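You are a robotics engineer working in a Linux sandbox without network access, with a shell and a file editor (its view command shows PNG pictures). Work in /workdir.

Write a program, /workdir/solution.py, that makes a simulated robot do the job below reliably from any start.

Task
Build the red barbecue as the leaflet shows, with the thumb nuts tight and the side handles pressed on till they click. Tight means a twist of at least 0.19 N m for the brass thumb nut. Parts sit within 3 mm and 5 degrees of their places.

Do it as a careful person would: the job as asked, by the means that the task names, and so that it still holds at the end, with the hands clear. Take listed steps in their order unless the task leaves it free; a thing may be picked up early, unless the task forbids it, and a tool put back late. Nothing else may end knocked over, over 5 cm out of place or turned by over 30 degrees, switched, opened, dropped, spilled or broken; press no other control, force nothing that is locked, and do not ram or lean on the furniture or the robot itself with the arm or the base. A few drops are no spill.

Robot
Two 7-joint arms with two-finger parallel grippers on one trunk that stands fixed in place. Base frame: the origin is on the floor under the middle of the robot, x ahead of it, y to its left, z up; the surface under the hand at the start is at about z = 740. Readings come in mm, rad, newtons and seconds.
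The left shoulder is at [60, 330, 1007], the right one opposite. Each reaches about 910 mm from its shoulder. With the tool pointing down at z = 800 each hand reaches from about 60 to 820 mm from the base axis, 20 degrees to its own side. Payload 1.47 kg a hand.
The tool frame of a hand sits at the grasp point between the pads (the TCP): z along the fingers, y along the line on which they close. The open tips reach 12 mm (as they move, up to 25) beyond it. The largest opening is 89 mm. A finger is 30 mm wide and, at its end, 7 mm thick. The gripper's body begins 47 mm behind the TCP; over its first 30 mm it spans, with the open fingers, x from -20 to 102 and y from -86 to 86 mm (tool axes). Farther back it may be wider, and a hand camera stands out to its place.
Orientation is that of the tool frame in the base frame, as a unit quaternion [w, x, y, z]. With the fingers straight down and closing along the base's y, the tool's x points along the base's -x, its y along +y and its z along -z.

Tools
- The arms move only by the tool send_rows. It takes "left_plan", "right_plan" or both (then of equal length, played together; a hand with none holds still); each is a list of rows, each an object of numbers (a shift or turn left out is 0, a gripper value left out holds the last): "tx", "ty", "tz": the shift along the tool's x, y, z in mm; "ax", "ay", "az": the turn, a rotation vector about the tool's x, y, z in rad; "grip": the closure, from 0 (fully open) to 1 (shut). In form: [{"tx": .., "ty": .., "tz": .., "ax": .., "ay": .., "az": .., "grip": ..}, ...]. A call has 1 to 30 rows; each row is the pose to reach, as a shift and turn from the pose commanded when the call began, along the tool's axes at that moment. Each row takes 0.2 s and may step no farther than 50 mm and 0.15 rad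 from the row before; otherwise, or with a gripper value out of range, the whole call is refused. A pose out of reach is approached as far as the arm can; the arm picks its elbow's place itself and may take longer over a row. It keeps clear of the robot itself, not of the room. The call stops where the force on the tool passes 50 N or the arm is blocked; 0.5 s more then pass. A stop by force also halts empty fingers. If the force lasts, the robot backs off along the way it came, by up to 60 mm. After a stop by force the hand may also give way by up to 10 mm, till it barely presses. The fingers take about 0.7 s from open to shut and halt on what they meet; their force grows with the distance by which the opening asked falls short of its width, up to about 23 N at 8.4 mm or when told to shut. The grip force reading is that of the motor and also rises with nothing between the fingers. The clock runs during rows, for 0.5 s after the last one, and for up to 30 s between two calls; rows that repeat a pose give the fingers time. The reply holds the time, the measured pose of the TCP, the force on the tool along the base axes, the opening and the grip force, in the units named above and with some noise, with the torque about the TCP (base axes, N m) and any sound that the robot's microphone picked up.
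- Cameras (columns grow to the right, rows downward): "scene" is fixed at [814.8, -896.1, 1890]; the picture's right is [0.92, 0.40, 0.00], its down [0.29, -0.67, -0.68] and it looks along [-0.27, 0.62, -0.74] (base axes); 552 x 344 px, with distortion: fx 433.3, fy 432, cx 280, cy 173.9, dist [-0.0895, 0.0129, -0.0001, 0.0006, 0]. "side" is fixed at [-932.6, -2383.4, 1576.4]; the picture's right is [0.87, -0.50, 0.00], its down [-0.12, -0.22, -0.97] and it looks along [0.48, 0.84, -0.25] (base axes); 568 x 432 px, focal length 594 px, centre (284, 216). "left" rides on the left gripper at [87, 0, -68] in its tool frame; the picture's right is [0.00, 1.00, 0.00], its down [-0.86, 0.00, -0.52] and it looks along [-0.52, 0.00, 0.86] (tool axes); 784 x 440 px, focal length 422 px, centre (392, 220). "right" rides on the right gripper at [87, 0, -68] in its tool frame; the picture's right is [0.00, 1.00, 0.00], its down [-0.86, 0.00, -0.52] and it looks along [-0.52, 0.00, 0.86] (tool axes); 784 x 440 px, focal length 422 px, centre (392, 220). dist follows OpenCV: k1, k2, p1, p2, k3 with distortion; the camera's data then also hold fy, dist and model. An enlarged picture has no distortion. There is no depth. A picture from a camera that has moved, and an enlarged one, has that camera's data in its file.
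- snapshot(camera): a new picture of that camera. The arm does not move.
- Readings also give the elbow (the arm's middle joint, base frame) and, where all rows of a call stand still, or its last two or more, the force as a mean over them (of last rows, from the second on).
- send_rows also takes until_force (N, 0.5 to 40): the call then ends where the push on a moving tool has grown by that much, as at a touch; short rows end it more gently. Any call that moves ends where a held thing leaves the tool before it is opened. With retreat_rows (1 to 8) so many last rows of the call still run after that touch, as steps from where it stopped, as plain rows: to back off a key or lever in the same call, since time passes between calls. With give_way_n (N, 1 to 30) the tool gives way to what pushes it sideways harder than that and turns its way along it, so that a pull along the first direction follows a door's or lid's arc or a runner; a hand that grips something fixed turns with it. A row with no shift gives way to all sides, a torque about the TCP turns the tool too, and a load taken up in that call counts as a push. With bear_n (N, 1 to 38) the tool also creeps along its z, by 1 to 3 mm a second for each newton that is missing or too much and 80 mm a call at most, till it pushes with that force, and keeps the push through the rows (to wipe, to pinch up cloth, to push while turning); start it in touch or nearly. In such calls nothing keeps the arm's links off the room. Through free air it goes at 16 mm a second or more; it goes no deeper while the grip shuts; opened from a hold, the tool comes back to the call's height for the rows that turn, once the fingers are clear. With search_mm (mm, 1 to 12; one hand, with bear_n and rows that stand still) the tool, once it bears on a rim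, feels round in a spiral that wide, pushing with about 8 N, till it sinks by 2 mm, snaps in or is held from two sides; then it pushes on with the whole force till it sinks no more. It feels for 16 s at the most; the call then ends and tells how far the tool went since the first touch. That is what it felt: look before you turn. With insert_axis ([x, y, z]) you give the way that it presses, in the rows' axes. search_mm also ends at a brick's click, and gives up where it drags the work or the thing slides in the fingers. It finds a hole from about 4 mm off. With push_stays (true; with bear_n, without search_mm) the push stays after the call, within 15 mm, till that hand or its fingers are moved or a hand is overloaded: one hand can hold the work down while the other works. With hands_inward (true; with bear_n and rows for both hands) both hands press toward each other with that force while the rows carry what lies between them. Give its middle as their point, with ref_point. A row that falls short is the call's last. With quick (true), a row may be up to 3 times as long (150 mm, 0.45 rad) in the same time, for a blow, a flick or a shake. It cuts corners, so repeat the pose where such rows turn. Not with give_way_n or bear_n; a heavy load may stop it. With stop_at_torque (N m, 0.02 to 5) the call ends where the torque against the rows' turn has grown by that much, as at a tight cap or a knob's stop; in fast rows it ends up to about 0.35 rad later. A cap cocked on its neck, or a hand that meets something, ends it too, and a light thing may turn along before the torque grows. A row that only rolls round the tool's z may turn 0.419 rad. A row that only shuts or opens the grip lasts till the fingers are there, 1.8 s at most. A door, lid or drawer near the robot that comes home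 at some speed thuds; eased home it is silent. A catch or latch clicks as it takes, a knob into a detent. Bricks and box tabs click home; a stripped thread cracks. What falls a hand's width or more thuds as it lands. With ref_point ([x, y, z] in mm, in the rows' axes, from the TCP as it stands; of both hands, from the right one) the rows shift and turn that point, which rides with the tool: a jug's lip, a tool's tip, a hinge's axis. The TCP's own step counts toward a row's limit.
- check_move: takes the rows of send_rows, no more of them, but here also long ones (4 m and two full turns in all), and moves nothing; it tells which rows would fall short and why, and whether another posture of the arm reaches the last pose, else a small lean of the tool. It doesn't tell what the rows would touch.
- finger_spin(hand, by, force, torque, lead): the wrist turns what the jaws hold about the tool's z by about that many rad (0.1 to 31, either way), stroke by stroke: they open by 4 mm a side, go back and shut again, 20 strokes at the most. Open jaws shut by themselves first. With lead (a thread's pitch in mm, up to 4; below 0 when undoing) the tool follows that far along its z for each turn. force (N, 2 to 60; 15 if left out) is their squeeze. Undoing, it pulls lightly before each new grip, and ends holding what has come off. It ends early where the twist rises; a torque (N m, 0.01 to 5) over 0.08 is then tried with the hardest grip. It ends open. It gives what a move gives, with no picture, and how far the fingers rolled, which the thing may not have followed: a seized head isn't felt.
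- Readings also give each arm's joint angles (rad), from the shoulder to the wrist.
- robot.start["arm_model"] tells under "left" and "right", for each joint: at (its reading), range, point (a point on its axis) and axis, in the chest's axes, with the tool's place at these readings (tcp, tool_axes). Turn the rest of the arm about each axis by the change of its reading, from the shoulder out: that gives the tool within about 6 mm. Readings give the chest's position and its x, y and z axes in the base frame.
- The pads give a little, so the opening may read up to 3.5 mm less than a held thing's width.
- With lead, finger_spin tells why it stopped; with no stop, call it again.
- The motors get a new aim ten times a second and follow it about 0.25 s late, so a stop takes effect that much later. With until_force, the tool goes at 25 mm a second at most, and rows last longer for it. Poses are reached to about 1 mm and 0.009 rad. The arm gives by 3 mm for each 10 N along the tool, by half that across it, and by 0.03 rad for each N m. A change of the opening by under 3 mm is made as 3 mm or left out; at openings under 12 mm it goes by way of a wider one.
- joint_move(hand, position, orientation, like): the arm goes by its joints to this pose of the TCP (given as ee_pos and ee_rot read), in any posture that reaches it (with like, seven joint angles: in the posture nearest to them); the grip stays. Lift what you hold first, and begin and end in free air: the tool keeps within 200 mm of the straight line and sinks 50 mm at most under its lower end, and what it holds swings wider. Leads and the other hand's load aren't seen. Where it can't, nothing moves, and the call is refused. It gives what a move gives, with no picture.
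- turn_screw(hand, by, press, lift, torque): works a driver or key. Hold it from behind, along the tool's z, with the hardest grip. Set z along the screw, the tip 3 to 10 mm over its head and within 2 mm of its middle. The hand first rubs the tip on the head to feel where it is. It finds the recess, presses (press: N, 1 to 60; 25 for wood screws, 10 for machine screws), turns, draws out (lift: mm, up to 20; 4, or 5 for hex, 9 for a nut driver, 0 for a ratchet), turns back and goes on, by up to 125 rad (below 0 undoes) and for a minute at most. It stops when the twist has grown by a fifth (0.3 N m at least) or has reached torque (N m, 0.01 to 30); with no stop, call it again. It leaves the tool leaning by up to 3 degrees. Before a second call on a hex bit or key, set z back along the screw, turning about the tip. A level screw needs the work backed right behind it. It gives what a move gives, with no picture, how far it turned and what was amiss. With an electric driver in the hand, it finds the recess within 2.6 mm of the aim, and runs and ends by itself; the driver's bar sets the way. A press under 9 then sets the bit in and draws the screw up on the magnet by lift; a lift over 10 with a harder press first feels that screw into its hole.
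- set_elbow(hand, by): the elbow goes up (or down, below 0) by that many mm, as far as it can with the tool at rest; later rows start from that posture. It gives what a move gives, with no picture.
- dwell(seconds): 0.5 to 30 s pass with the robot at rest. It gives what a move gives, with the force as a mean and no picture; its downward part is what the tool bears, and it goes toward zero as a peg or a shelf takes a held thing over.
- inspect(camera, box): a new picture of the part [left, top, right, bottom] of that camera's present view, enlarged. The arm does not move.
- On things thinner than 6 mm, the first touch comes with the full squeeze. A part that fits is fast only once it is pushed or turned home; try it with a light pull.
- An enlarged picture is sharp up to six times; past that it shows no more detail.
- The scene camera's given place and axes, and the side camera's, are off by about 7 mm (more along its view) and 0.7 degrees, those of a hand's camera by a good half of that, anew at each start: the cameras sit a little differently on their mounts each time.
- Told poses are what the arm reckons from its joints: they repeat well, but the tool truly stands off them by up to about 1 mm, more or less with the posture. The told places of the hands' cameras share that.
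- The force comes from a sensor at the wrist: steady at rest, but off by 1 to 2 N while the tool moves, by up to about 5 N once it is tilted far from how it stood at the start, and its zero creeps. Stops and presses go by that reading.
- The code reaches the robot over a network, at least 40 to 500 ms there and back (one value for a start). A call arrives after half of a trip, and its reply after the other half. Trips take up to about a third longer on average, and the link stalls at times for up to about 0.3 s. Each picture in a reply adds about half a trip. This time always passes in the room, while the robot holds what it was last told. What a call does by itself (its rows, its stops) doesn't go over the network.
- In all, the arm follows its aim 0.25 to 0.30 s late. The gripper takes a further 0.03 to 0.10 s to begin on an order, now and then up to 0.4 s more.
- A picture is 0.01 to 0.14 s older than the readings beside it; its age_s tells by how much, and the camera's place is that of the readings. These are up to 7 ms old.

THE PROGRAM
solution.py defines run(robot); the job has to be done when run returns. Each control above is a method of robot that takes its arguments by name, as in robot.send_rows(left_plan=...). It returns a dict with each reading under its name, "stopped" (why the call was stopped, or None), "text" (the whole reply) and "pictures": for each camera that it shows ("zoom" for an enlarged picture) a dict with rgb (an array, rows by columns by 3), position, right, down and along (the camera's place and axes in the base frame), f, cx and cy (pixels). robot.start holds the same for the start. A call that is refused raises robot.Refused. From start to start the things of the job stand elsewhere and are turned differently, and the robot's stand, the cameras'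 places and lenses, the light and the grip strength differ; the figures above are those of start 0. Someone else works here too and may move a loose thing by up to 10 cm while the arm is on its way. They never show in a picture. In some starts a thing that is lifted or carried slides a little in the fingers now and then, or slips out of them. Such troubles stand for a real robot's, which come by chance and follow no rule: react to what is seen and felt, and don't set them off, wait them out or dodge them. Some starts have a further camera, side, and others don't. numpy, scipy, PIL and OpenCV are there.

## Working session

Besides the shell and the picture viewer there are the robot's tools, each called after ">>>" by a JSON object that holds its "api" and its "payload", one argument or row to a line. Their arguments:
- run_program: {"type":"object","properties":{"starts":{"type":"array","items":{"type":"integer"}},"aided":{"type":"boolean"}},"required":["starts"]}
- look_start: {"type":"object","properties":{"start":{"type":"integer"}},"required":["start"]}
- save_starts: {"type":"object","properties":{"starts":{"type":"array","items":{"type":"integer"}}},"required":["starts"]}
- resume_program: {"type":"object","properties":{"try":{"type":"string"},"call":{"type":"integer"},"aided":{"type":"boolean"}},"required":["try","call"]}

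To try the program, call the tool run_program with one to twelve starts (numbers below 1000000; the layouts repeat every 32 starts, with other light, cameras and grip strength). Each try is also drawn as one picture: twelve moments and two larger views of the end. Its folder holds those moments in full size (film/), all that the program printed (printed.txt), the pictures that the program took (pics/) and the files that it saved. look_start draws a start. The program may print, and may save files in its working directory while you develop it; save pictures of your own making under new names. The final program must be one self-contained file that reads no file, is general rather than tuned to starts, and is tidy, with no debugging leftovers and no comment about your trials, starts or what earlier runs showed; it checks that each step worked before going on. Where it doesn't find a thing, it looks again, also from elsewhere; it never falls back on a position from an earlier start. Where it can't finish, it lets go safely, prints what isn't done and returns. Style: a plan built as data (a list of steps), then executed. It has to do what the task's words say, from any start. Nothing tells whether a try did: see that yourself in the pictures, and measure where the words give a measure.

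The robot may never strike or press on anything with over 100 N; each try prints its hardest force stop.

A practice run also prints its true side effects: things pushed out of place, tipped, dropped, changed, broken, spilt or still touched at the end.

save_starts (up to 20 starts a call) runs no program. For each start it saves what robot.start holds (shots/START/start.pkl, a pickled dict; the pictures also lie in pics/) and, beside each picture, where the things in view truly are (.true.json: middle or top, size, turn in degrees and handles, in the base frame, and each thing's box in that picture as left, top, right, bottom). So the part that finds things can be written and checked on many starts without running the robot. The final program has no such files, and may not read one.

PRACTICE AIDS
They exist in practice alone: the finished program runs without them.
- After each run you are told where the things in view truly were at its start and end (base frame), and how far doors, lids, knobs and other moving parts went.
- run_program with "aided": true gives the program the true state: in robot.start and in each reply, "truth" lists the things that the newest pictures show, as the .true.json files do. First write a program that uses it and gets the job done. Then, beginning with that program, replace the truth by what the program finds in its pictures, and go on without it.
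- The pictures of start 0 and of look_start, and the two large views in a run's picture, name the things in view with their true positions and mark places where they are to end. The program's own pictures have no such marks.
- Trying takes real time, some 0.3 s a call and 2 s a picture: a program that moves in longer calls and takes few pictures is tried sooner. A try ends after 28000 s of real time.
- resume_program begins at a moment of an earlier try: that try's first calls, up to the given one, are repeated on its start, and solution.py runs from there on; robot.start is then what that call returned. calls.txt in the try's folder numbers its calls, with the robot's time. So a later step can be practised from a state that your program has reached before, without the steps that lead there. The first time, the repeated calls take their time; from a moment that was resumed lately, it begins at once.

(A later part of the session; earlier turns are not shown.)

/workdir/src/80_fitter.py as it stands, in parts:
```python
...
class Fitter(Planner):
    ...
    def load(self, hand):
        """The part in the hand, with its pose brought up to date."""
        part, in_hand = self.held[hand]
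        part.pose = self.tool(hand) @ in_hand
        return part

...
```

```bash
cd /workdir && cat src/30_kinematics.py src/40_arms.py src/50_bench.py src/60_survey.py
```

```text
# ---------------------------------------------------------------------------------------------
# Arm kinematics
# ---------------------------------------------------------------------------------------------

SHOULDER = {hand: np.array([60.0, 330.0 * SIDE[hand], 1007.0]) for hand in HANDS}
UPPER_ARM = np.array([52.5, 0.0, 293.0])
FOREARM = np.array([-77.5, 0.0, 342.5])
WRIST_TO_TCP = np.array([-76.0, 0.0, 246.8])
JOINT_LOW = np.array([-3.054, -2.024, -3.054, -0.052, -3.054, -1.658, -3.054])
JOINT_HIGH = np.array([3.054, 2.059, 3.054, 3.159, 3.054, 3.106, 3.054])
HALF_TURN = pose(turn=(0, 0, np.pi))
CAMERA_TILT = 0.5441
CAMERA_IN_TOOL = pose((86.8, 0, -68.4), (0, -CAMERA_TILT, 0)) @ pose(turn=(0, 0, np.pi / 2))


def pointing_down(position, heading, lean=0.0, roll=0.0):
    """A tool pose with the camera towards the heading; leaning lifts the camera."""
    return flat(*position, heading) @ pose(turn=(np.pi + roll, 0, 0)) @ pose(turn=(0, lean, 0))


def looking_at(target, distance, heading, slant=0.0):
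    """A tool pose whose camera sees the target clear of the fingers, from the side of the heading."""
    tool = pointing_down((0, 0, 0), heading, CAMERA_TILT - 0.16 - slant)
    eye = np.array([np.sin(slant) * np.cos(heading), np.sin(slant) * np.sin(heading), np.cos(slant)]) * distance
    return pose(target + eye - (tool @ CAMERA_IN_TOOL)[:3, 3]) @ tool


def joint_frames(hand, joints):
    """The frames behind the seven joints; the last one is the tool's."""
    frames, frame = [], pose(SHOULDER[hand])
    links = ((0, 0, 0), (0, 0, 0), UPPER_ARM, FOREARM, (0, 0, 0), WRIST_TO_TCP * (1, 0, 0), WRIST_TO_TCP * (0, 0, 1))
    for index, (angle, link) in enumerate(zip(joints, links)):
        frame = frame @ pose(turn=(0, angle, 0) if index % 2 else (0, 0, -SIDE[hand] * angle)) @ pose(link)
        frames.append(frame)
    return frames[:-1] + [frame @ HALF_TURN]


def limb_points(hand, joints):
    """Points along the middle of the arm, from the elbow to the flange."""
    frames = joint_frames(hand, joints)
    return np.vstack([np.linspace(frames[2][:3, 3], frames[3][:3, 3], 7), frames[5][:3, 3],
                      carry(frames[6], (0, 0, -160))])


def best_posture(hand, tool, near=None, loyalty=0.01):
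    """The most comfortable joint angles for a tool pose and their strain, or (None, inf).

    The wrist roll is swept over its range; the other joints follow from it in closed form.
    """
    roll = np.tile(np.linspace(-2.85, 2.85, 96), 2)
    branch = np.repeat([1.0, -1.0], 96)
    flange = (tool @ HALF_TURN)[:3, :3] @ Rotation.from_euler("z", -roll).as_matrix()
    wrist = tool[:3, 3] - flange @ WRIST_TO_TCP - SHOULDER[hand]
    upper, fore, span = np.linalg.norm(UPPER_ARM), np.linalg.norm(FOREARM), np.linalg.norm(wrist, axis=1)
    bend = np.arccos(np.clip((span ** 2 - upper ** 2 - fore ** 2) / (2 * upper * fore), -1, 1))
    elbow = bend + np.arctan2(UPPER_ARM[0], UPPER_ARM[2]) - np.arctan2(FOREARM[0], FOREARM[2])
    unbend = Rotation.from_euler("y", -elbow).as_matrix()
    local = unbend @ UPPER_ARM + FOREARM
    hinge = flange[:, :, 1]
    towards = wrist - hinge * (wrist * hinge).sum(1, keepdims=True)
    share = local[:, 2] / np.maximum(np.linalg.norm(towards, axis=1), 1e-6)
    z = unit(towards) * share[:, None]
    z += np.cross(hinge, unit(towards)) * (branch * np.sqrt(np.clip(1 - share ** 2, 0, 1)))[:, None]
    x = unit((wrist - local[:, 2:] * z) / local[:, :1])
    forearm = np.stack([x, np.cross(z, x), z], axis=2)
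    arm = forearm @ unbend
    hand_turn = forearm.transpose(0, 2, 1) @ flange
    first = np.arctan2(arm[:, 1, 2], arm[:, 0, 2])
    second = np.arccos(np.clip(arm[:, 2, 2], -1, 1))
    third = np.arctan2(arm[:, 2, 1], -arm[:, 2, 0])
    flip = np.abs(third) > np.pi / 2
    joints = np.c_[wrap(first + np.pi * flip), np.where(flip, -second, second), wrap(third + np.pi * flip), elbow,
                   np.arctan2(-hand_turn[:, 0, 1], hand_turn[:, 1, 1]),
                   np.arctan2(-hand_turn[:, 2, 0], hand_turn[:, 2, 2]), roll]
    joints[:, ::2] *= -SIDE[hand]
    slack = np.minimum(joints - JOINT_LOW, JOINT_HIGH - joints).min(1)
    elbow_height = (arm @ UPPER_ARM)[:, 2]
    strain = (0.15 * joints[:, 4] ** 2 + 0.03 * joints[:, 2] ** 2 + 0.01 * roll ** 2
              + 2 * np.clip(0.6 - slack, 0, None) ** 2 + 3 * np.clip(0.6 - bend, 0, None) ** 2
              + np.clip(60 - elbow_height, 0, None) / 300 + np.clip(200 - span, 0, None) / 200)
    if near is not None:
        strain += loyalty * ((joints - near) ** 2).sum(1)
    strain[(np.abs(share) > 1) | (bend < 0.2) | (slack < 0.12) | (elbow_height < -90)
           | (np.abs(joints[:, 4]) > 2.0)] = np.inf
    best = np.argmin(strain)
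    return (joints[best], strain[best]) if np.isfinite(strain[best]) else (None, np.inf)


# ---------------------------------------------------------------------------------------------
# Moving the arms
# ---------------------------------------------------------------------------------------------

ROW_KEYS = ("tx", "ty", "tz", "ax", "ay", "az")
MOST_ROWS = 30


class Trouble(Exception):
    """Something did not go as planned."""


def between(a, b, share):
    """The pose part of the way along the straight line and the shortest turn from a to b."""
    result = a @ pose(turn=turn_of(inverse(a) @ b) * share)
    result[:3, 3] = a[:3, 3] + (b[:3, 3] - a[:3, 3]) * share
    return result


def subdivided(start, waypoints, step, turn):
    poses = []
    for end in waypoints:
        distance, angle = apart(start, end)
        count = int(max(distance / step, angle / turn)) + 1
        poses += [between(start, end, (index + 1) / count) for index in range(count)]
        start = end
    return poses


def rows_for(start, poses):
    steps = [inverse(start) @ goal for goal in poses]
    return [dict(zip(ROW_KEYS, map(float, np.r_[step[:3, 3], turn_of(step)]))) for step in steps]


class Arms:
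    """The robot's controls, in terms of poses in the base frame."""

    def __init__(self, robot):
        self.robot = robot
        self.state = dict(robot.start)
        self.aim = {hand: self.tool(hand) for hand in HANDS}

    def call(self, control, **arguments):
        try:
            reply = getattr(self.robot, control)(**arguments)
        except self.robot.Refused as refusal:
            raise Trouble(f"{control} was refused: {refusal}") from refusal
        self.state.update(reply)
        return reply

    def tool(self, hand):
        w, x, y, z = self.state[f"{hand}_ee_rot"]
        return pose(self.state[f"{hand}_ee_pos"], Rotation.from_quat([x, y, z, w]).as_rotvec())

    def joints(self, hand):
        return np.array(self.state[f"{hand}_joint angles"])

    def force(self, hand):
        return np.array(self.state[f"{hand}_contact_force"])

    def opening(self, hand):
        return self.state[f"{hand}_gripper_width"]

    def send(self, hand, poses, **options):
        """Sends one call's rows; tells why the hand stopped short, if it did."""
        reply = self.call("send_rows", **{f"{hand}_plan": rows_for(self.aim[hand], poses)}, **options)
        stop = reply["stopped"] or ("out of reach" if "out of reach" in reply["text"] else None)
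        self.aim[hand] = self.tool(hand) if stop or "bear_n" in options or "give_way_n" in options else poses[-1]
        return stop

    def move(self, hand, *waypoints, step=35.0, turn=0.14, **options):
        """Goes through the waypoints on straight lines; tells why it stopped short, if it did."""
        poses = subdivided(self.aim[hand], waypoints, step, turn) + [waypoints[-1]]
        while poses:
            count = next((index for index, goal in enumerate(poses[:MOST_ROWS])
                          if apart(self.aim[hand], goal)[1] > 2.8), MOST_ROWS)
            stop = self.send(hand, poses[:count], **options)
            if stop:
                return stop
            poses = poses[count:]
        return None

    def swing(self, hand, tool, joints):
        """Goes by the joints to a pose in free air, in the posture nearest to these angles."""
        x, y, z, w = map(float, Rotation.from_matrix(tool[:3, :3]).as_quat())
        stop = self.call("joint_move", hand=hand, position=tool[:3, 3].tolist(), orientation=[w, x, y, z],
                         like=joints.tolist())["stopped"]
        self.aim[hand] = self.tool(hand) if stop else tool
        return stop

    def grip(self, hand, opening):
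        self.call("send_rows", **{f"{hand}_plan": [{"grip": float(np.clip(1 - opening / 88.7, 0, 1))}]})


# ---------------------------------------------------------------------------------------------
# Getting about and looking
# ---------------------------------------------------------------------------------------------

HOME = {hand: pointing_down((330, 380 * SIDE[hand], 1080), 0) for hand in HANDS}
HEADINGS = np.arange(12) * np.pi / 6
LIMB_RADIUS = 62.0


@dataclass(eq=False)
class Part(Thing):
    kind: Kind = None
    mounted: bool = False


class Bench(Arms):
    """The arms, and what is known of the things around them."""

    def __init__(self, robot):
        super().__init__(robot)
        self.mounts = {hand: np.eye(4) for hand in HANDS}
        self.held = {}
        self.firebox = self.table = self.leaflet = self.board = None
        self.parts = []
        self.pedestals = [Thing(PEDESTAL, flat(*SHOULDER[hand][:2], TABLE_Z)) for hand in HANDS]

    def things(self, *without):
        """All that stands on the table, as far as it is known."""
        known = [self.firebox, self.firebox and Thing(KNOBS, self.firebox.pose), self.leaflet, self.board, *self.parts]
        return [thing for thing in known if thing and thing not in without]

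    def obstacles(self, *without):
        room = [Thing(WALL_AND_SHELF, self.table.pose)] if self.table else []
        return self.things(*without) + room + self.pedestals

    def gripper(self, hand, tool=None):
        return Thing(gripper_model(round(self.opening(hand)), True), self.tool(hand) if tool is None else tool)

    def room(self, hand, tool, joints, enough):
        """The gap that the arm and its load would keep from the room, if smaller than enough."""
        load, obstacles = [self.gripper(hand, tool)], self.obstacles()
        if hand in self.held:
            part, in_hand = self.held[hand]
            load.append(part.at(tool @ in_hand))
            obstacles.remove(part)
        for thing in load:
            enough = min(clearance(thing, obstacles, enough), thing.probes()[:, 2].min() - TABLE_Z)
        return self.limb_room(hand, joints, enough)

    def limb_room(self, hand, joints, enough):
        limb, loads = limb_points(hand, joints), [part for part, _ in self.held.values()]
        return min(thing.distance(limb, enough + LIMB_RADIUS)
                   for thing in self.obstacles(*loads) if thing not in self.pedestals) - LIMB_RADIUS if self.table else enough

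    def arm_points(self, hand, tool, joints):
        points = [limb_points(hand, joints), carry(tool, [(0, 0, -90), (70, 0, -80), (0, 0, -25)])]
        if hand in self.held:
            part, in_hand = self.held[hand]
            ends = np.linspace(part.model.low, part.model.high, 5) * (1, 0, 1)
            points.append(carry(tool @ in_hand, ends))
        return np.vstack(points)

    def keeps_off(self, hand, tool, joints, other_poses=()):
        """Whether the arm would keep clear of the other one, at these poses or else where that is."""
        other = OTHER[hand]
        stances = [(at, best_posture(other, at)[0]) for at in other_poses] or [(self.tool(other), self.joints(other))]
        theirs = np.vstack([self.arm_points(other, *stance) for stance in stances if stance[1] is not None])
        return cdist(self.arm_points(hand, tool, joints), theirs).min() > 2 * LIMB_RADIUS + 45

    def route(self, hand, goal):
        """The lowest clear way to the goal: where to rise to, and the postures from there to above the goal."""
        start = self.aim[hand]
        for level in sorted({start[2, 3], goal[2, 3], *np.arange(min(start[2, 3], goal[2, 3]) + 30, 1180, 30)}):
            first, last = (raised(end, max(level - end[2, 3], 0)) for end in (start, goal))
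            leaving = best_posture(hand, first, self.joints(hand), 1.0)[0] if level > start[2, 3] else self.joints(hand)
            arriving = best_posture(hand, last, self.joints(hand))[0]
            if leaving is None or arriving is None:
                continue
            count = int(max(apart(first, last)[0] / 30, np.abs(arriving - leaving).max() / 0.12)) + 2
            stances = [(joint_frames(hand, joints)[-1], joints) for joints in np.linspace(leaving, arriving, count)[1:]]
            if all(self.room(hand, *stance, 20) >= 20 and self.keeps_off(hand, *stance) for stance in stances[::-1]):
                return first, stances[:-1] + [(last, arriving)]
        return None

    def follow(self, hand, goal):
        """Goes to the goal if there is a clear way; tells whether there was."""
        route = self.route(hand, goal)
        if route is None:
            return False
        first, stances = route
        stop = self.move(hand, first) if apart(first, self.aim[hand])[0] > 1 else None
        try:
            stop = stop or self.swing(hand, *stances[-1])
        except Trouble:
            stop = self.move(hand, *(tool for tool, _ in stances))
        if not stop and apart(self.aim[hand], goal)[0] > 0.01:
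            stop = self.move(hand, goal)
        if stop and stop != "out of reach":
            raise Trouble(f"the {hand} arm was stopped on its way: {stop}")
        return not stop

    def travel(self, hand, goal):
        """Takes the hand through free air to the goal, with the other hand out of the way if need be."""
        if self.follow(hand, goal):
            return
        for mover in (OTHER[hand], hand):
            if (mover == hand or mover not in self.held) and self.follow(mover, HOME[mover]) and self.follow(hand, goal):
                return
        raise Trouble(f"the {hand} arm has no clear way to {goal[:3, 3].round()}")

    def go_home(self):
        for hand in sorted(HANDS, key=lambda hand: -SIDE[hand] * self.aim[hand][1, 3]):
            self.travel(hand, HOME[hand])

    def viewpoint(self, hand, target, distances, fault, headings=HEADINGS, other_poses=()):
        """The tool pose for looking at the target whose strain and fault are least, or None."""
        options = []
        for distance, heading, slant in itertools.product(distances, headings, (-0.6, -0.3, 0.0, 0.3, 0.6, 0.9)):
            tool = looking_at(target, distance, heading, slant)
            joints, strain = best_posture(hand, tool, self.joints(hand))
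            if joints is not None:
                options.append((strain, tool, joints))
        best, least = None, np.inf
        for strain, tool, joints in sorted(options, key=lambda option: option[0]):
            if (strain < least and self.room(hand, tool, joints, 45) >= 45
                    and self.keeps_off(hand, tool, joints, other_poses or [HOME[OTHER[hand]]])):
                cost = strain + fault(Sight(tool @ CAMERA_IN_TOOL, self.opening(hand)))
                if cost < least:
                    best, least = tool, cost
        return best, least

    def snap(self, hand, zoom_on=None):
        """A picture of the hand's camera; enlarged, if points are given that it has to show."""
        if zoom_on is None:
            picture = self.call("snapshot", camera=hand)["pictures"][hand]
        else:
            sight = Sight(self.tool(hand) @ CAMERA_IN_TOOL @ self.mounts[hand], 0)
            pixels = sight.pixels(zoom_on).clip(0, sight.size)
            half = sight.size / 2 * np.clip((np.ptp(pixels, axis=0) / sight.size).max(), 1 / 4, 1)
            middle = ((pixels.min(0) + pixels.max(0)) / 2).clip(half, sight.size - half)
            box = np.r_[middle - half, middle + half].round().astype(int).tolist()
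            picture = self.call("inspect", camera=hand, box=box)["pictures"]["zoom"]
        return View(picture, hand, self.opening(hand), self.mounts[hand])


# ---------------------------------------------------------------------------------------------
# Knowing where everything is
# ---------------------------------------------------------------------------------------------

def area(centre, half, z, step=30.0):
    """Points on a level rectangle."""
    xs, ys = (np.linspace(middle - size, middle + size, int(2 * size / step) + 2) for middle, size in zip(centre, half))
    return np.array([(x, y, z) for x in xs for y in ys])


class Surveyor(Bench):
    """Finds the things on the table, and finds them again when they have moved."""

    def look(self, target, distances, fault, hands=HANDS, headings=HEADINGS, zoom_on=None):
        """A picture of the target from where the fault is least."""
        choices = [(hand, *self.viewpoint(hand, target, distances, fault, headings))
                   for hand in hands if hand not in self.held]
        hand, tool, _ = min(choices, key=lambda choice: choice[2])
        if tool is None:
            raise Trouble(f"no hand can look at {target.round()}")
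        self.travel(hand, tool)
        return self.snap(hand, zoom_on)

    def look_round(self, part, count, earlier=()):
        """Enlarged pictures of a part from different sides."""
        target, blockers, views = part.middle(), self.things(part), list(earlier)
        points = part.probes()[::len(part.model.probes) // 60 + 1]
        size = np.linalg.norm(part.model.high - part.model.low)

        def fault(sight):
            ray = unit(sight.camera[:3, 3] - target)
            repeats = sum(max(0.0, 0.8 - np.linalg.norm(ray - unit(view.camera[:3, 3] - target))) for view in views)
            return 5 * (1 - sight.shows(points, blockers).mean()) + (1 - ray[2]) + 2.5 * repeats

        for _ in range(count):
            views.append(self.look(target, (270 + size / 3,), fault, zoom_on=surroundings(points, 35)))
        return views

    def cover(self, views, points, enough):
        """Adds pictures to the views until all these points have been seen well enough from above."""
        blockers = [thing for thing in self.things() if thing not in self.parts]

        def worth(sight):
            return sight.shows(points, blockers) * unit(sight.camera[:3, 3] - points)[:, 2] ** 2

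        hidden = np.any([thing.model.hides(carry(inverse(thing.pose), points), 1e5 * UP, 12) for thing in blockers], 0)
        lack = np.where(hidden, 0, enough - sum(map(worth, views))).clip(0)
        near = np.exp(-(cdist(points, points) / 120) ** 2)
        while (near @ lack ** 2).max() > 0.8:
            worst = np.argmax(near @ lack ** 2)
            target, total = points[worst], lack.sum()
            focus = lack * (0.3 + near[worst])
            hand = "left" if target[1] > 0 else "right"
            views.append(self.look(target, (400,), lambda sight: 6 * (1 - worth(sight) @ focus / focus.sum()), [hand]))
            lack = (lack - worth(views[-1])).clip(0)
            if lack.sum() > total - 3:
                lack[near[worst] > 0.4] = 0
        return views

    def find_firebox(self, spots):
        """Looks for the firebox from above these spots in turn; gives the picture that showed it."""
        for hand, spot in itertools.product(HANDS, spots):
            self.travel(hand, looking_at((*spot, TABLE_Z), 470, 0, -0.1))
            view, guess = self.snap(hand), Thing(FIREBOX, flat(*spot, TABLE_Z))
            poses = scan(guess, [view], [], grid((150, 10), (200, 10), 0, 0, 0, (0.4, 0.05)), 10, count=4)
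            found = best_fit(guess, poses, [view], [], (10, 10, 8, 0.01, 0.01, 0.05), (8, 4, 2, 1))
            if found.match > 0.45:
                self.firebox = Thing(FIREBOX, flat(*found.pose[:2, 3], TABLE_Z, yaw_of(found.pose)))
                return view
        raise Trouble("the firebox isn't to be seen")

    def look_into_firebox(self, hand, heading):
        points = carry(self.firebox.pose, area((0, 40 * SIDE[hand]), (120, 140), 90))
        target = points.mean(0)

        def fault(sight):
            return 4 * (1 - sight.shows(points, []).mean()) + 3 * (1 - unit(sight.camera[:3, 3] - target)[2])

        return self.look(target, (300, 380), fault, [hand], heading + np.array([-0.4, 0, 0.4]))

    def calibrate_cameras(self, views):
        """Calibrates the cameras on the firebox; tells whether several views of each agree."""
        calibrate(self.firebox, views, self.mounts, True)
        return min(calibrate(self.firebox, views, self.mounts, False).values()) >= 2

    def find_table_and_leaflet(self, views):
        covers = self.things(self.leaflet)
        chart = Chart(TABLE_Z, self.table.pose[:3, 3], (520, 750), 5)
        wood = chart.tone(views, self.table, covers, "wood")
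        for _, self.table.pose in chart.places_by_tone(TABLE, np.arange(-5, 6) * 0.02, wood, 40, 1):
            self.leaflet.pose = self.table.pose @ flat(160, 0)
        poses = scan(self.leaflet, views, covers, grid((80, 4), (80, 4), 0, 0, 0, (0.12, 0.02)), 4)
        self.leaflet.pose = best_fit(self.leaflet, poses, views, covers, (10, 10, 0, 0, 0, 0.02), (6, 3, 1.5)).pose

    def missing(self, kind):
        return kind.count - sum(part.kind is kind for part in self.parts)

    def find_parts(self, views):
        """Adds the parts that are still missing and that the views show on the table."""
        centre, half = self.table.pose[:3, 3], TABLE.high[:2] + (15, 100)
        for kind in filter(self.missing, KINDS):
            if kind is not POST:
                poses = find_lying(kind, self.missing(kind), views, self.table, self.things(self.board), centre, half)
            else:
                found = find_board(views, self.things(self.board), centre, half)
                poses = [found.pose @ hole for hole in BOARD_HOLES if found.match > 0.42]
                self.board = Thing(BOARD, found.pose) if poses else None
            self.parts += [Part(kind.model, place, kind) for place in poses]

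    def survey(self):
        """Finds the firebox, calibrates both cameras on it, and finds all the other things."""
        self.call("send_rows", left_plan=[{"grip": 1.0}], right_plan=[{"grip": 1.0}])
        self.go_home()
        views = [self.find_firebox(((560, 90), (520, 230), (560, -60)))]
        self.leaflet = Thing(LEAFLET, self.firebox.pose @ flat(150, 0))
        self.table = Thing(TABLE, flat(*self.firebox.pose[:2, 3], TABLE_Z))
        self.cover(views, carry(self.table.pose, area((20, 0), TABLE.high[:2] - 20, 10, 40)), 1.0)
        for headings in ((np.pi / 2, -np.pi / 2), (0.0, np.pi), (0.8, -0.8)):
            views += [self.look_into_firebox(hand, heading) for hand in HANDS for heading in headings]
            if self.calibrate_cameras(views):
                break
        else:
            raise Trouble("the cameras could not be calibrated on the firebox")
        self.find_table_and_leaflet(views)
        for enough in (1.4, 2.8, 4.2):
            self.cover(views, carry(self.table.pose, area((0, 0), TABLE.high[:2] - 10, 10, 40)), enough)
            self.find_parts(views)
            if not any(map(self.missing, KINDS)):
                break
        return views


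def surroundings(points, margin):
    """The corners of a box round the points."""
    return np.array(list(itertools.product(*zip(points.min(0) - margin, points.max(0) + margin))))
```

```bash
cd /workdir && cat src/70_planner.py src/80_fitter.py src/85_plan.py dev/hooks.py dev/x_run.py dev/lib.py dev/mock.py build.sh tmp/plan.py
```

```text
# ---------------------------------------------------------------------------------------------
# Choosing hands and holds
# ---------------------------------------------------------------------------------------------

PLAY = 6.0          # how much wider than a part the fingers open, at the least


@functools.cache
def holds_of(kind):
    """The costs and the tool poses, in the part's frame, of the ways to hold it; the cheapest first."""
    tip, holds = fingertip(kind.width), []
    pad = np.array([(x, 0, tip - z) for x in range(-15, 16) for z in range(43)])
    for heading, (rank, along) in itertools.product((0, np.pi)[:1 + (kind.turns == 1)], enumerate(kind.holds)):
        cost = 0.15 * rank + 0.05 * heading
        for lean in np.arange(-15, 16) * 0.1:
            tool = pointing_down((0, 0, 0), heading, lean)
            points = carry(tool, pad)
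            lift = kind.sides[0] - points[:, 2].min()
            touch = points[points[:, 2] + lift <= kind.sides[1]].mean(0)
            holds.append((cost + 1.2 * abs(lean), flat(along - touch[0], 0, lift) @ tool))
        for lean, share, side in itertools.product(np.arange(-31, 32) * 0.1, (0.25, 0.75), (0, -11, 11)):
            if not kind.turns or (abs(lean) < 1.2 and not rank):
                spot = (along, 0, np.interp(share, (0, 1), kind.sides))
                holds.append((cost + 1.5 + 0.4 * abs(lean) + 0.03 * abs(side),
                              pointing_down(spot, heading, lean) @ flat(side, 0, 4 - tip)))
    return sorted(holds, key=lambda hold: hold[0])


def alike(kind, place):
    """The poses in which a part looks the same as at this one."""
    count = kind.turns or 24
    return [place @ flat(0, 0, 0, 2 * np.pi * index / count) for index in range(count)]


@dataclass
class Way:
    """How a hand moves a part from one pose to another."""
    cost: float
    part: Part = None
    hand: str = None
    hold: np.ndarray = None
    start: np.ndarray = None
    end: np.ndarray = None


class Planner(Surveyor):
    """Works out which hand takes which part, and how."""

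    def gap(self, part, tool):
        """The room round the open gripper on its way down to this pose, up to 8 mm."""
        gripper, obstacles = Thing(gripper_model(round(part.kind.width + PLAY), True), tool), self.obstacles(part)
        return min(clearance(gripper.at(raised(tool, height)), obstacles, 8.0) for height in (0, 14, 40))

    def stance(self, hand, part, place, hold, limit):
        """The least cost, if under the limit, of holding the part at this place, and its pose for that."""
        shut, options = gripper_model(round(part.kind.width), True).corners, []
        for turned in alike(part.kind, place):
            tool = turned @ hold
            if tool[2, 2] < 0.1 and carry(tool, shut)[:, 2].min() > min(TABLE_Z, place[2, 3]) + 0.8:
                joints, strain = best_posture(hand, tool)
                if strain < limit:
                    options.append((strain, joints, turned))
        best = (np.inf, None)
        for strain, joints, turned in sorted(options, key=lambda option: option[0]):
            if strain >= min(limit, best[0]):
                break
            tool = turned @ hold
            above, strain_above = best_posture(hand, raised(tool, part.kind.lead + 45), joints, 0.1)
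            if above is not None and self.limb_room(hand, joints, 15) >= 15:
                gap = self.gap(part, tool)
                cost = max(strain, strain_above) + 0.02 * (8 - gap) ** 2
                if gap > 0.5 and cost < min(limit, best[0]):
                    best = (cost, turned)
        return best

    def best_way(self, parts, goal, square=False, limit=5.0):
        """The cheapest way to move one of the parts, rather an early one, to the goal; if square, without a lean."""
        best = Way(limit)
        for (cost, hold), hand in itertools.product(holds_of(parts[0].kind)[:1 if square else None], HANDS):
            for rank, part in enumerate(parts):
                spent = cost + 0.4 * rank
                if spent < best.cost and self.may_reach(hand, part.pose, goal):
                    taking, start = self.stance(hand, part, part.pose, hold, best.cost - spent)
                    if start is not None:
                        setting, end = self.stance(hand, part, goal, hold, best.cost - spent - taking)
                        if end is not None:
                            best = Way(spent + taking + setting, part, hand, hold, start, end)
        return best

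    @staticmethod
    def may_reach(hand, *places):
        return all(np.linalg.norm(place[:3, 3] - SHOULDER[hand]) < 1050 for place in places)

    def free_spots(self, part, goal):
        """Level poses on the table with room round them, those handy for the way to the goal first."""
        middle = (part.model.low + part.model.high) / 2 * (1, 1, 0)
        spots = carry(self.table.pose, area((0, 0), TABLE.high[:2] - 60, 0, 25))
        far = np.max([np.linalg.norm(spots - SHOULDER[hand], axis=1) for hand in HANDS], axis=0)
        taken, obstacles = [], self.obstacles(part)
        for spot in spots[np.argsort(far)]:
            for yaw in (0, np.pi / 2)[:1 + (part.kind.turns > 0)]:
                place = flat(*spot, yaw) @ pose(-middle)
                if all(np.linalg.norm(spot - other) > 60 for other in taken) and all(
                        clearance(part.at(raised(place, height)), obstacles, 22) >= 22 for height in (0, 40, 80)):
                    taken.append(spot)
                    yield place

    def next_way(self, parts, goal, square, halts):
        """The way to the goal, or else the way to a halt from which the part can be taken there."""
        best = self.best_way(parts, goal, square)
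        if best.cost < 2.0:
            return best, True
        direct = best
        for part in parts:
            for halt in itertools.chain(halts, itertools.islice(self.free_spots(part, goal), 6)):
                first = self.best_way([part], halt, limit=best.cost - 1.2)
                if first.part:
                    start, part.pose = part.pose, halt
                    first.cost += 1.2 + self.best_way([part], goal, square, best.cost - 1.2 - first.cost).cost
                    part.pose = start
                    best = first if first.cost < best.cost - 0.01 else best
        if not best.part:
            raise Trouble(f"no hand can take a {parts[0].kind.name} to its place")
        return best, best is direct


# ---------------------------------------------------------------------------------------------
# Taking, setting and fastening parts
# ---------------------------------------------------------------------------------------------

IN_HAND = np.array([3.0, 1.0, 3.0, 0.015, 0.08, 0.015])      # how far a part may be off in the tool's frame
NUT_TORQUE = 0.3


class Fitter(Planner):
    """Moves parts to their seats."""

    def load(self, hand):
        """The part in the hand, with its pose brought up to date."""
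        part, in_hand = self.held[hand]
        part.pose = self.tool(hand) @ in_hand
        return part

    def tool_for(self, hand, place, height=0.0):
        """The tool pose that has the part in the hand so high over this place."""
        return raised(place, height) @ inverse(self.held[hand][1])

    def go(self, hand, *waypoints, **options):
        stop = self.move(hand, *waypoints, **options)
        if stop:
            raise Trouble(f"the {hand} hand was stopped: {stop}")

    def take(self, way):
        hand, part, kind = way.hand, way.part, way.part.kind
        part.pose = way.start
        tool = part.pose @ way.hold
        hover = part.probes()[:, 2].max() - carry(tool, (0, 0, fingertip(kind.width)))[2] + 30
        self.travel(hand, raised(tool, hover))
        self.grip(hand, kind.width + PLAY + min(self.gap(part, tool), 4))
        seen = fit(part, [self.snap(hand)], self.things(part), (3, 3, 0.7, 0.003, 0.003, 0.03), (3, 1.5, 0.7),
                   pose(part.middle()))
        if seen.match < 0.3:
            raise Trouble(f"the {kind.name} isn't where it was")
        part.pose = seen.pose
        tool = part.pose @ way.hold
        self.go(hand, raised(tool, hover - 20))
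        if self.move(hand, tool, step=4.0, until_force=6):
            if apart(self.tool(hand), tool)[0] > 3:
                raise Trouble(f"the fingers met something on their way round the {kind.name}")
            self.go(hand, raised(self.aim[hand], 1.5))
        self.grip(hand, 0)
        if not -4.5 < self.opening(hand) - kind.width < 2:
            raise Trouble(f"the fingers didn't close on the {kind.name}")
        self.held[hand] = (part, inverse(way.hold))
        self.go(hand, raised(self.aim[hand], 20), step=8.0)

    def aligned(self, view, blockers):
        """The view, its camera's pose corrected by the firebox that it shows."""
        seen = fit(self.firebox, [view], blockers, (1, 1, 1, 0.003, 0.003, 0.003), (2, 1, 0.5), view.camera)
        if seen.match > 0.3:
            view.camera = self.firebox.pose @ inverse(seen.pose) @ view.camera
        return view

    def watch(self, hand, part):
        """A picture of the part at this hand, taken by the other one from where it tells most, or None."""
        other, tool = OTHER[hand], self.aim[hand]
        blockers, frame = [*self.things(part), self.gripper(hand)], pose(part.middle())
        lever = np.array([1, 1, 1, part.radius(), part.radius(), part.radius() * (part.kind.turns > 0) + 1e-3])

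        def knowledge(sight):
            points, tangents = visible_edges(part, sight, blockers, 60)
            motion = sight.motion(points, tangents, frame)[2] / sight.scale(points) / lever if len(points) else np.zeros((1, 6))
            return motion.T @ motion

        known = knowledge(Sight(tool @ CAMERA_IN_TOOL, self.opening(hand))) + 0.1 * np.eye(6)

        def fault(sight):
            doubt = np.sqrt(np.diag(np.linalg.inv(known + knowledge(sight)))[:6 if part.kind.turns else 5].sum())
            return 3 * doubt + np.linalg.norm(sight.camera[:3, 3] - frame[:3, 3]) / 500

        post, _ = self.viewpoint(other, part.middle(), (300 + part.radius() / 2, 480), fault,
                                 other_poses=[raised(tool, -part.kind.lead - 12), raised(tool, 60)])
        if post is None or not self.follow(other, post):
            return None
        return self.snap(other, surroundings(part.probes(), 45))

    def measure(self, hand, part, spread, frame):
        """The fit of a part at the firebox and near this hand, from the pictures of both hands."""
        views = [view for view in (self.snap(hand), self.watch(hand, part)) if view]
        others = [*self.things(part, self.firebox), self.gripper(hand)]
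        rough = fit(part, views, [self.firebox, *others], spread, (4, 2), frame)
        views = [self.aligned(view, [*others, part.at(rough.pose)]) for view in views]
        return fit(part.at(rough.pose), views, [self.firebox, *others], spread, (1.5, 0.8, 0.4), frame)

    def bring(self, hand, seat):
        """Takes the part in the hand to just over its seat, and lines it up by sight."""
        lead = self.held[hand][0].kind.lead
        self.travel(hand, self.tool_for(hand, seat, lead + 10))
        for _ in range(3):
            part = self.load(hand)
            seen = self.measure(hand, part, IN_HAND, self.tool(hand) @ flat(0, 0, 15))
            if seen.match < 0.3:
                raise Trouble(f"the {part.kind.name} isn't in the fingers as it was")
            shift = np.linalg.norm(part.at(seen.pose).probes() - part.probes(), axis=1).max()
            self.held[hand] = (part, inverse(self.tool(hand)) @ seen.pose)
            self.go(hand, self.tool_for(hand, seat, lead + (5 if shift < 4 else 10)), step=10.0)
            if shift < 4:
                return

    def lower(self, hand, seat, force=4.0):
        """Lowers the part until it bears on something; tells how high over its seat it is then."""
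        stop = self.move(hand, self.tool_for(hand, seat, -3), step=1.2, until_force=force)
        return (self.load(hand).middle() - self.load(hand).at(seat).middle())[2]

    def release(self, hand):
        part = self.load(hand)
        self.grip(hand, part.kind.width + PLAY)
        del self.held[hand]
        top = part.probes()[:, 2].max() - carry(self.aim[hand], (0, 0, fingertip(part.kind.width)))[2]
        self.go(hand, raised(self.aim[hand], top + 30), step=10.0)

    def screw(self, hand):
        for _ in range(4):
            reply = self.call("finger_spin", hand=hand, by=28.0, lead=1.0, torque=NUT_TORQUE)
            self.aim[hand] = self.tool(hand)
            if reply["stopped"]:
                return

    def mount(self, step, later):
        """Takes a part to the step's seat, by way of a halt if need be."""
        goal = self.firebox.pose @ step.seat
        halts = [self.firebox.pose @ other.seat for other in later if other.kind is step.kind and not other.fastening]
        parts = sorted((part for part in self.parts if part.kind is step.kind and not part.mounted),
                       key=lambda part: -part.middle()[1] * step.seat[1, 3])
        way, direct = self.next_way(parts, goal, step.fastening == "screw", halts)
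        hand, part = way.hand, way.part
        self.take(way)
        if way.end[2, 3] < TABLE_Z + 30:
            self.travel(hand, self.tool_for(hand, way.end, 10))
        else:
            self.bring(hand, way.end)
        self.lower(hand, way.end)
        if direct and step.fastening == "screw":
            self.screw(hand)
        self.release(hand)
        if direct:
            seen = self.measure(hand, part.at(way.end) and part, (2, 2, 2, 0.03, 0.03, 0.03), pose(part.middle()))
            part.pose, part.mounted = seen.pose, True
        return direct


# ---------------------------------------------------------------------------------------------
# The plan
# ---------------------------------------------------------------------------------------------

@dataclass(eq=False)
class Step:
    """A part and its seat in the firebox's frame."""
    name: str
    kind: Kind
    seat: np.ndarray
    fastening: str = None


def row(kind, names, x, ys, z, yaw=0.0, fastening=None):
    return [Step(f"{name} {kind.name}".strip(), kind, flat(x, y, z, yaw), fastening) for name, y in zip(names, ys)]


THREE = ("left", "middle", "right")
PLAN = [
    *row(BURNER, THREE, STUD_X, BAYS, BURNER_SEAT),
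    *row(NUT, THREE, STUD_X, BAYS, BURNER_SEAT + TAB, fastening="screw"),
    *row(CHANNEL, HANDS, 12, (59, -59), 59.5, np.pi / 2),
    *row(TENT, THREE, 0, BAYS, 81),
    *row(GRATE, THREE[::-1], 0, BAYS[::-1], 104.8),
    *row(HANDLE, HANDS, 0, (209, -209), 79, fastening="click"),
    *row(CUP, [""], -102, [-212], 47.3),
    *row(POST, HANDS, 112, (192, -192), 75),
    *row(RACK, [""], 112, [0], 183, np.pi / 2),
]


# ---- development hooks (never part of the final program) ----
import pickle, time, os, json, traceback
np.set_printoptions(suppress=True, linewidth=200, precision=2)
_LOG = open('dev.txt', 'w'); _T0 = time.time(); _N = [0]; _VIEWS = []
def say(*a): print(f'[{_N[0]}]', *a, file=_LOG, flush=True)
def tw(M): return twist_of(M) * [1, 1, 1, 1e3, 1e3, 1e3]
_call = Arms.call
def _logged_call(self, control, **k):
    try: r = _call(self, control, **k)
    except Trouble as e: say('REFUSED', e); raise
    _N[0] += 1
    if r.get('stopped') or control not in ('send_rows', 'snapshot', 'inspect', 'joint_move') or any(w in r['text'] for w in ('reach', 'sound', 'heard')):
        say(control, 'stopped:', r.get('stopped'), '|', ' / '.join(l for l in r['text'].split('\n') if not l.startswith(('left_', 'right_', 'chest', 'time')))[:400])
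    return r
Arms.call = _logged_call
_snap = Bench.snap
def _logged_snap(self, hand, zoom_on=None):
    v = _snap(self, hand, zoom_on); v.n = _N[0]; v.zoom = zoom_on is not None
    _VIEWS.append(dict(n=v.n, hand=hand, zoom=v.zoom, opening=v.opening, told=v.told, focal=v.focal, centre=v.centre)); return v
Bench.snap = _logged_snap
_travel = Bench.travel
def _logged_travel(self, hand, goal):
    t = time.time(); _travel(self, hand, goal); q = best_posture(hand, goal)[0]
    _QUIET[0] or say('travel', hand, goal[:3, 3].round(), 'err', np.round(apart(goal, self.tool(hand)), 3), 'q', self.joints(hand).round(1))
Bench.travel = _logged_travel
def save_state(b, **more):
    pickle.dump(dict(views=_VIEWS, fits=_FITS, mounts=b.mounts, firebox=b.firebox and b.firebox.pose, table=b.table and b.table.pose, leaflet=b.leaflet and b.leaflet.pose, board=b.board and b.board.pose, parts=[(p.kind.name, p.pose, p.mounted) for p in b.parts], **more), open('state.pkl', 'wb'))
def start_number(): return int(os.getcwd().split('start')[-1])
def truth_of(s): return json.load(open(f'/workdir/shots/{s % 32}/pics/000_scene.true.json'))['things']

KBN = {k.name: k for k in KINDS}
def restore(b, S):
    b.mounts = S['mounts']; b.firebox = Thing(FIREBOX, S['firebox']); b.table = Thing(TABLE, S['table']); b.leaflet = Thing(LEAFLET, S['leaflet']); b.board = S['board'] is not None and Thing(BOARD, S['board']) or None
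    b.parts = [Part(KBN[n].model, T, KBN[n], m) for n, T, m in S['parts']]; b.aim = S['aim']
_CK = {}
def checkpoint(b, k):
    _CK[k] = dict(k=k, n=_N[0], time=b.state['time'], aim=dict(b.aim), mounts=b.mounts, firebox=b.firebox.pose, table=b.table.pose, leaflet=b.leaflet.pose, board=b.board and b.board.pose, parts=[(p.kind.name, p.pose, p.mounted) for p in b.parts])
    pickle.dump(_CK, open('ck.pkl', 'wb')); say('CHECKPOINT', k, 'time %.1f cpu %.0f real %.0f' % (b.state['time'], time.process_time(), time.time() - _T0)); save_state(b)
def resumed(b):
    """the checkpoint named in tmp/resume.txt (run folder, step), if this is a resumed try"""
    if b.state['time'] < 1: return None
    run, k = open('/workdir/tmp/resume.txt').read().split(); S = pickle.load(open(f'/workdir/runs/{run}/ck.pkl', 'rb'))[int(k)]
    restore(b, S); _N[0] = S['n']; say('resumed', run, k, S['time'], b.state['time']); return int(k)
def wrap_method(cls, name, after):
    old = getattr(cls, name)
    def new(self, *a, **k):
        r = old(self, *a, **k); after(self, r, *a, **k); return r
    setattr(cls, name, new)
def F(b, hand): return 'F', b.force(hand).round(1), 'T', np.round(b.state[hand + '_ft_torque'], 2), 'w', b.opening(hand)
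_fit = fit
_QUIET = [True]
def fit(thing, views, blockers, spread, reaches, frame=None):
    r = _fit(thing, views, blockers, spread, reaches, frame)
    if not _QUIET[0]:
        f = pose(thing.middle()) if frame is None or thing.model is not FIREBOX else frame
        say('   fit', getattr(getattr(thing, 'kind', None), 'name', 'firebox' if thing.model is FIREBOX else '-'), [v.n for v in views], 'match %.2f' % r.match, 'moved', tw(inverse(f) @ r.pose @ inverse(thing.pose) @ f).round(1))
        _FITS.append(dict(ns=[v.n for v in views], cams=[v.camera for v in views], kind=[k.name for k in KINDS if k.model is thing.model], pose=r.pose))
    return r
_FITS = []
if 'Fitter' in globals():
    wrap_method(Planner, 'next_way', lambda b, r, *a: say('WAY', r[0].hand, 'cost %.2f' % r[0].cost, 'lean %.2f' % np.arcsin((r[0].start @ r[0].hold)[2, 0]), 'from', r[0].start[:3, 3].round(), 'to', r[0].end[:3, 3].round(), 'direct' if r[1] else 'HALT'))
    wrap_method(Fitter, 'take', lambda b, r, way: say('took', *F(b, way.hand)))
    wrap_method(Fitter, 'lower', lambda b, r, hand, seat, *a, **k: say('lowered: height %.1f' % r, 'off', tw(inverse(seat) @ b.load(hand).pose).round(1), *F(b, hand)))

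def run(robot):
    b = Fitter(robot); last = int(open('/workdir/tmp/last.txt').read())
    try:
        first = resumed(b)
        if first is None:
            b.survey(); first = 0
        _QUIET[0] = False
        for k in range(first, last):
            checkpoint(b, k); st = PLAN[k]; say('=== STEP', k, st.name)
            for leg in range(3):
                if b.mount(st, PLAN[k + 1:]): break
            p = min((p for p in b.parts if p.mounted and p.kind is st.kind), key=lambda p: apart(p.pose, b.firebox.pose @ st.seat)[0])
            say('RESULT', st.name, min((tw(inverse(s) @ p.pose) for s in alike(st.kind, b.firebox.pose @ st.seat)), key=lambda t: abs(t[5])).round(1))
        checkpoint(b, last)
    except Exception:
        say(traceback.format_exc()); save_state(b)
import pickle,json,glob,os,sys,time
exec(compile(''.join(open(f).read() for f in sorted(glob.glob('/workdir/src/*.py'))),'/workdir/tmp/all.py','exec'))
open('/workdir/tmp/all.py','w').write(''.join(open(f).read() for f in sorted(glob.glob('/workdir/src/*.py'))))
sys.path.insert(0,'/workdir/dev')
from sheet import sheet
np.set_printoptions(suppress=True,linewidth=200,precision=2)
def truth(s): return json.load(open(f'/workdir/shots/{s%32}/pics/000_scene.true.json'))['things']
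def truthF(s):
    t=[t for t in truth(s) if 'firebox' in t['name']][0]
    return flat(*t['centre'][:2],740,np.radians(t['yaw']+90))@flat(15,8.5)
def logviews(run,mounts=None):
    L=pickle.load(open(f'/workdir/runs/{run}/log.pkl','rb'))
    return [View(p,p['hand'],p['reading'][p['hand']+'_gripper_width'] if 'reading' in p else 88,np.eye(4) if mounts is None else mounts[p['hand']]) for p in L]
def draw(view,things,blockers=(),scale=1,im=None,col=(0,255,0)):
    if im is None: im=cv2.resize(view.rgb,None,fx=scale,fy=scale,interpolation=cv2.INTER_CUBIC)
    for t in things:
        P,T=visible_edges(t,view,[b for b in blockers if b is not t],5000)
        for u,v in zip(view.pixels(P-T*.3),view.pixels(P+T*.3)):
            cv2.line(im,tuple((((u+.5)*scale-.5)*16).astype(int)),tuple((((v+.5)*scale-.5)*16).astype(int)),col,1,cv2.LINE_AA,4)
    return im
def tw(M): return twist_of(M)*[1,1,1,1e3,1e3,1e3]
def load_run(run):
    """state and views (dict by my call number) of a run"""
    d=glob.glob(f'/workdir/runs/{run}*')[0]; S=pickle.load(open(d+'/state.pkl','rb'))
    fs=[f for f in sorted(glob.glob(d+'/pics/*.png'),key=lambda f:int(os.path.basename(f).split('_')[0])) if not os.path.basename(f).startswith('000')]
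    class Lazy(dict):
        def __missing__(self,n):
            k=[v['n'] for v in S['views']].index(n); v=S['views'][k]; T=v['told']
            pic=dict(rgb=np.ascontiguousarray(cv2.imread(fs[k])[:,:,::-1]),position=T[:3,3],right=T[:3,0],down=T[:3,1],along=T[:3,2],f=v['focal'],cx=v['centre'][0]+.5,cy=v['centre'][1]+.5)
            w=View(pic,v['hand'],v['opening'],S['mounts'][v['hand']]); w.n=n; w.file=fs[k]; self[n]=w; return w
    S['ns']=[v['n'] for v in S['views']]
    return S,Lazy()
from lib import *
class Mock:
    class Refused(Exception): pass
    def __init__(s):
        s.T={h:HOME[h] for h in HANDS}; s.q={h:best_posture(h,HOME[h])[0] for h in HANDS}; s.w={h:0. for h in HANDS}; s.t=0; s.start=s.reply()
    def reply(s,text=''):
        r=dict(stopped=None,text=text,time=s.t)
        for h in HANDS:
            x,y,z,w=Rotation.from_matrix(s.T[h][:3,:3]).as_quat()
            r.update({h+'_ee_pos':s.T[h][:3,3].tolist(),h+'_ee_rot':[w,x,y,z],h+'_joint angles':s.q[h],h+'_gripper_width':s.w[h],h+'_contact_force':[0,0,0],h+'_ft_torque':[0,0,0],h+'_elbow':limb_points(h,s.q[h])[0]})
        return r
    def send_rows(s,**k):
        for h in HANDS:
            T0=s.T[h]
            for r in k.get(h+'_plan',[]):
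                v=[r.get(n,0) for n in ROW_KEYS]; T=T0@pose(v[:3],v[3:]); d,a=apart(T,s.T[h]); assert d<50.1 and a<.42,(d,a)
                q=best_posture(h,T,s.q[h])[0]; s.t+=.2
                if q is None: return s.reply('out of reach')
                s.T[h],s.q[h]=T,q
                if 'grip' in r: s.w[h]=88.7*(1-r['grip'])
        s.t+=.5; return s.reply()
    def joint_move(s,hand,position,orientation,like):
        w,x,y,z=orientation; s.T[hand]=pose(position,Rotation.from_quat([x,y,z,w]).as_rotvec()); s.q[hand]=np.array(like); s.t+=4; return s.reply()
    def pic(s,h):
        C=s.T[h]@CAMERA_IN_TOOL; return dict(rgb=np.zeros((440,784,3),np.uint8),position=C[:3,3],right=C[:3,0],down=C[:3,1],along=C[:3,2],f=422,cx=392,cy=220)
    def snapshot(s,camera): return dict(pictures={camera:s.pic(camera)},text='')
    def inspect(s,camera,box): return dict(pictures={'zoom':s.pic(camera)},text='')
#!/bin/bash
# build.sh            -> clean solution.py
# build.sh dev/x.py   -> solution.py with hooks and an experiment's own run()
cd /workdir
cat src/*.py > solution.py
if [ -n "$1" ]; then cat dev/hooks.py "$@" >> solution.py; fi
python3 -m py_compile solution.py
import sys; sys.path.insert(0,'/workdir/dev')
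from lib import *
from mock import Mock
K={k.name:k for k in KINDS}
def bench(r):
    S,W=load_run(r); b=Planner(Mock()); b.firebox=Thing(FIREBOX,S['firebox']); b.table=Thing(TABLE,S['table']); b.leaflet=Thing(LEAFLET,S['leaflet']); b.board=Thing(BOARD,S['board'])
    b.parts=[Part(K[n].model,T,K[n]) for n,T,_ in S['parts']]
    for p in b.parts:
        if p.kind is NUT: p.pose[2,3]=740 if p.pose[2,3]<746 else 754
    return b
if __name__=='__main__':
  for r in sys.argv[1:]:
    b=bench(r); print(r)
    for k,st in enumerate(PLAN):
        goal=b.firebox.pose@st.seat; t0=time.time(); out=''
        for leg in range(3):
            parts=[p for p in b.parts if p.kind is st.kind and not p.mounted]
            halts=[b.firebox.pose@o.seat for o in PLAN[k+1:] if o.kind is st.kind and not o.fastening]
            try: w,direct=b.next_way(parts,goal,st.fastening=='screw',halts)
            except (Trouble,IndexError) as e: out+=' FAIL '+str(e); break
            T=w.start@w.hold; out+=f' {w.hand[0]} c={w.cost:.1f} lean={np.arcsin(T[2,0]):.1f}'+('' if direct else f' via {w.end[:3,3].round()}')
            w.part.pose=w.end
            if direct: w.part.mounted=True; break
        print('  ',st.name,out,'%.1fs'%(time.time()-t0))
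```

View /workdir/start0/pics/000_scene.png

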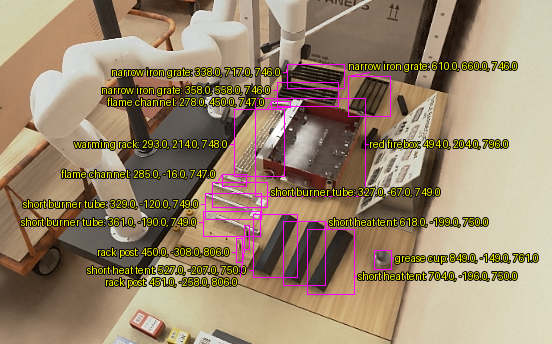

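```bash
cd /workdir && cat runs/015_start65/dev.txt | cut -c1-220 | tail -30; tail -8 runs/015_start65/calls.txt | cut -c1-200; ls runs/015_start65; cat shots/1/pics/000_scene.true.json | python3 -c "
import json,sys
for t in json.load(sys.stdin)['things']: print(t['name'], t.get('centre'), t.get('yaw'))"
```

```text
[45] CHECKPOINT 0 time 80.1 cpu 30 real 119
[45] === STEP 0 left burner
[45] WAY left cost 0.61 lean 0.31 from [ 453. -292.  741.] to [682. 110. 796.] direct
[47] Traceback (most recent call last):
  File "solution.py", line 1601, in run
    if b.mount(st, PLAN[k + 1:]): break
       ~~~~~~~^^^^^^^^^^^^^^^^^^
  File "solution.py", line 1481, in mount
    self.take(way)
    ~~~~~~~~~^^^^^
  File "solution.py", line 1573, in new
    r = old(self, *a, **k); after(self, r, *a, **k); return r
  File "solution.py", line 1382, in take
    self.travel(hand, raised(tool, hover))
    ~~~~~~~~~~~^^^^^^^^^^^^^^^^^^^^^^^^^^^
  File "solution.py", line 1549, in _logged_travel
    t = time.time(); _travel(self, hand, goal); q = best_posture(hand, goal)[0]
                     ~~~~~~~^^^^^^^^^^^^^^^^^^
  File "solution.py", line 1051, in travel
    raise Trouble(f"the {hand} arm has no clear way to {goal[:3, 3].round()}")
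<run_path>.Trouble: the left arm has no clear way to [ 355. -308.  813.]

40 73.8 s joint_move
41 73.9 s snapshot
42 76.8 s joint_move
43 76.9 s snapshot
44 80.1 s joint_move
45 80.2 s snapshot
46 101.3 s joint_move
47 103.9 s joint_move
calls.txt
ck.pkl
dev.txt
film
film.png
pics
printed.txt
solution.py
state.pkl
red firebox [591.0, -23.0, 796.0] -87.0
short burner tube [368.0, -307.0, 749.0] -81.0
short heat tent [588.0, -492.0, 750.0] -3.0
narrow iron grate [386.0, 309.0, 746.0] -94.0
short burner tube [379.0, -375.0, 749.0] -85.0
short heat tent [681.0, -478.0, 750.0] -3.0
narrow iron grate [424.0, 467.0, 746.0] -90.0
short burner tube [365.0, -451.0, 749.0] -82.0
short heat tent [844.0, -482.0, 750.0] -47.0
narrow iron grate [635.0, 363.0, 746.0] -4.0
flame channel [339.0, 200.0, 747.0] 2.0
rack post [494.0, -523.0, 806.0] -88.0
flame channel [393.0, -104.0, 747.0] -110.0
rack post [496.0, -573.0, 806.0] -88.0
warming rack [302.0, -40.0, 748.0] -90.0
grease cup [754.0, -315.0, 761.0] 99.0
```

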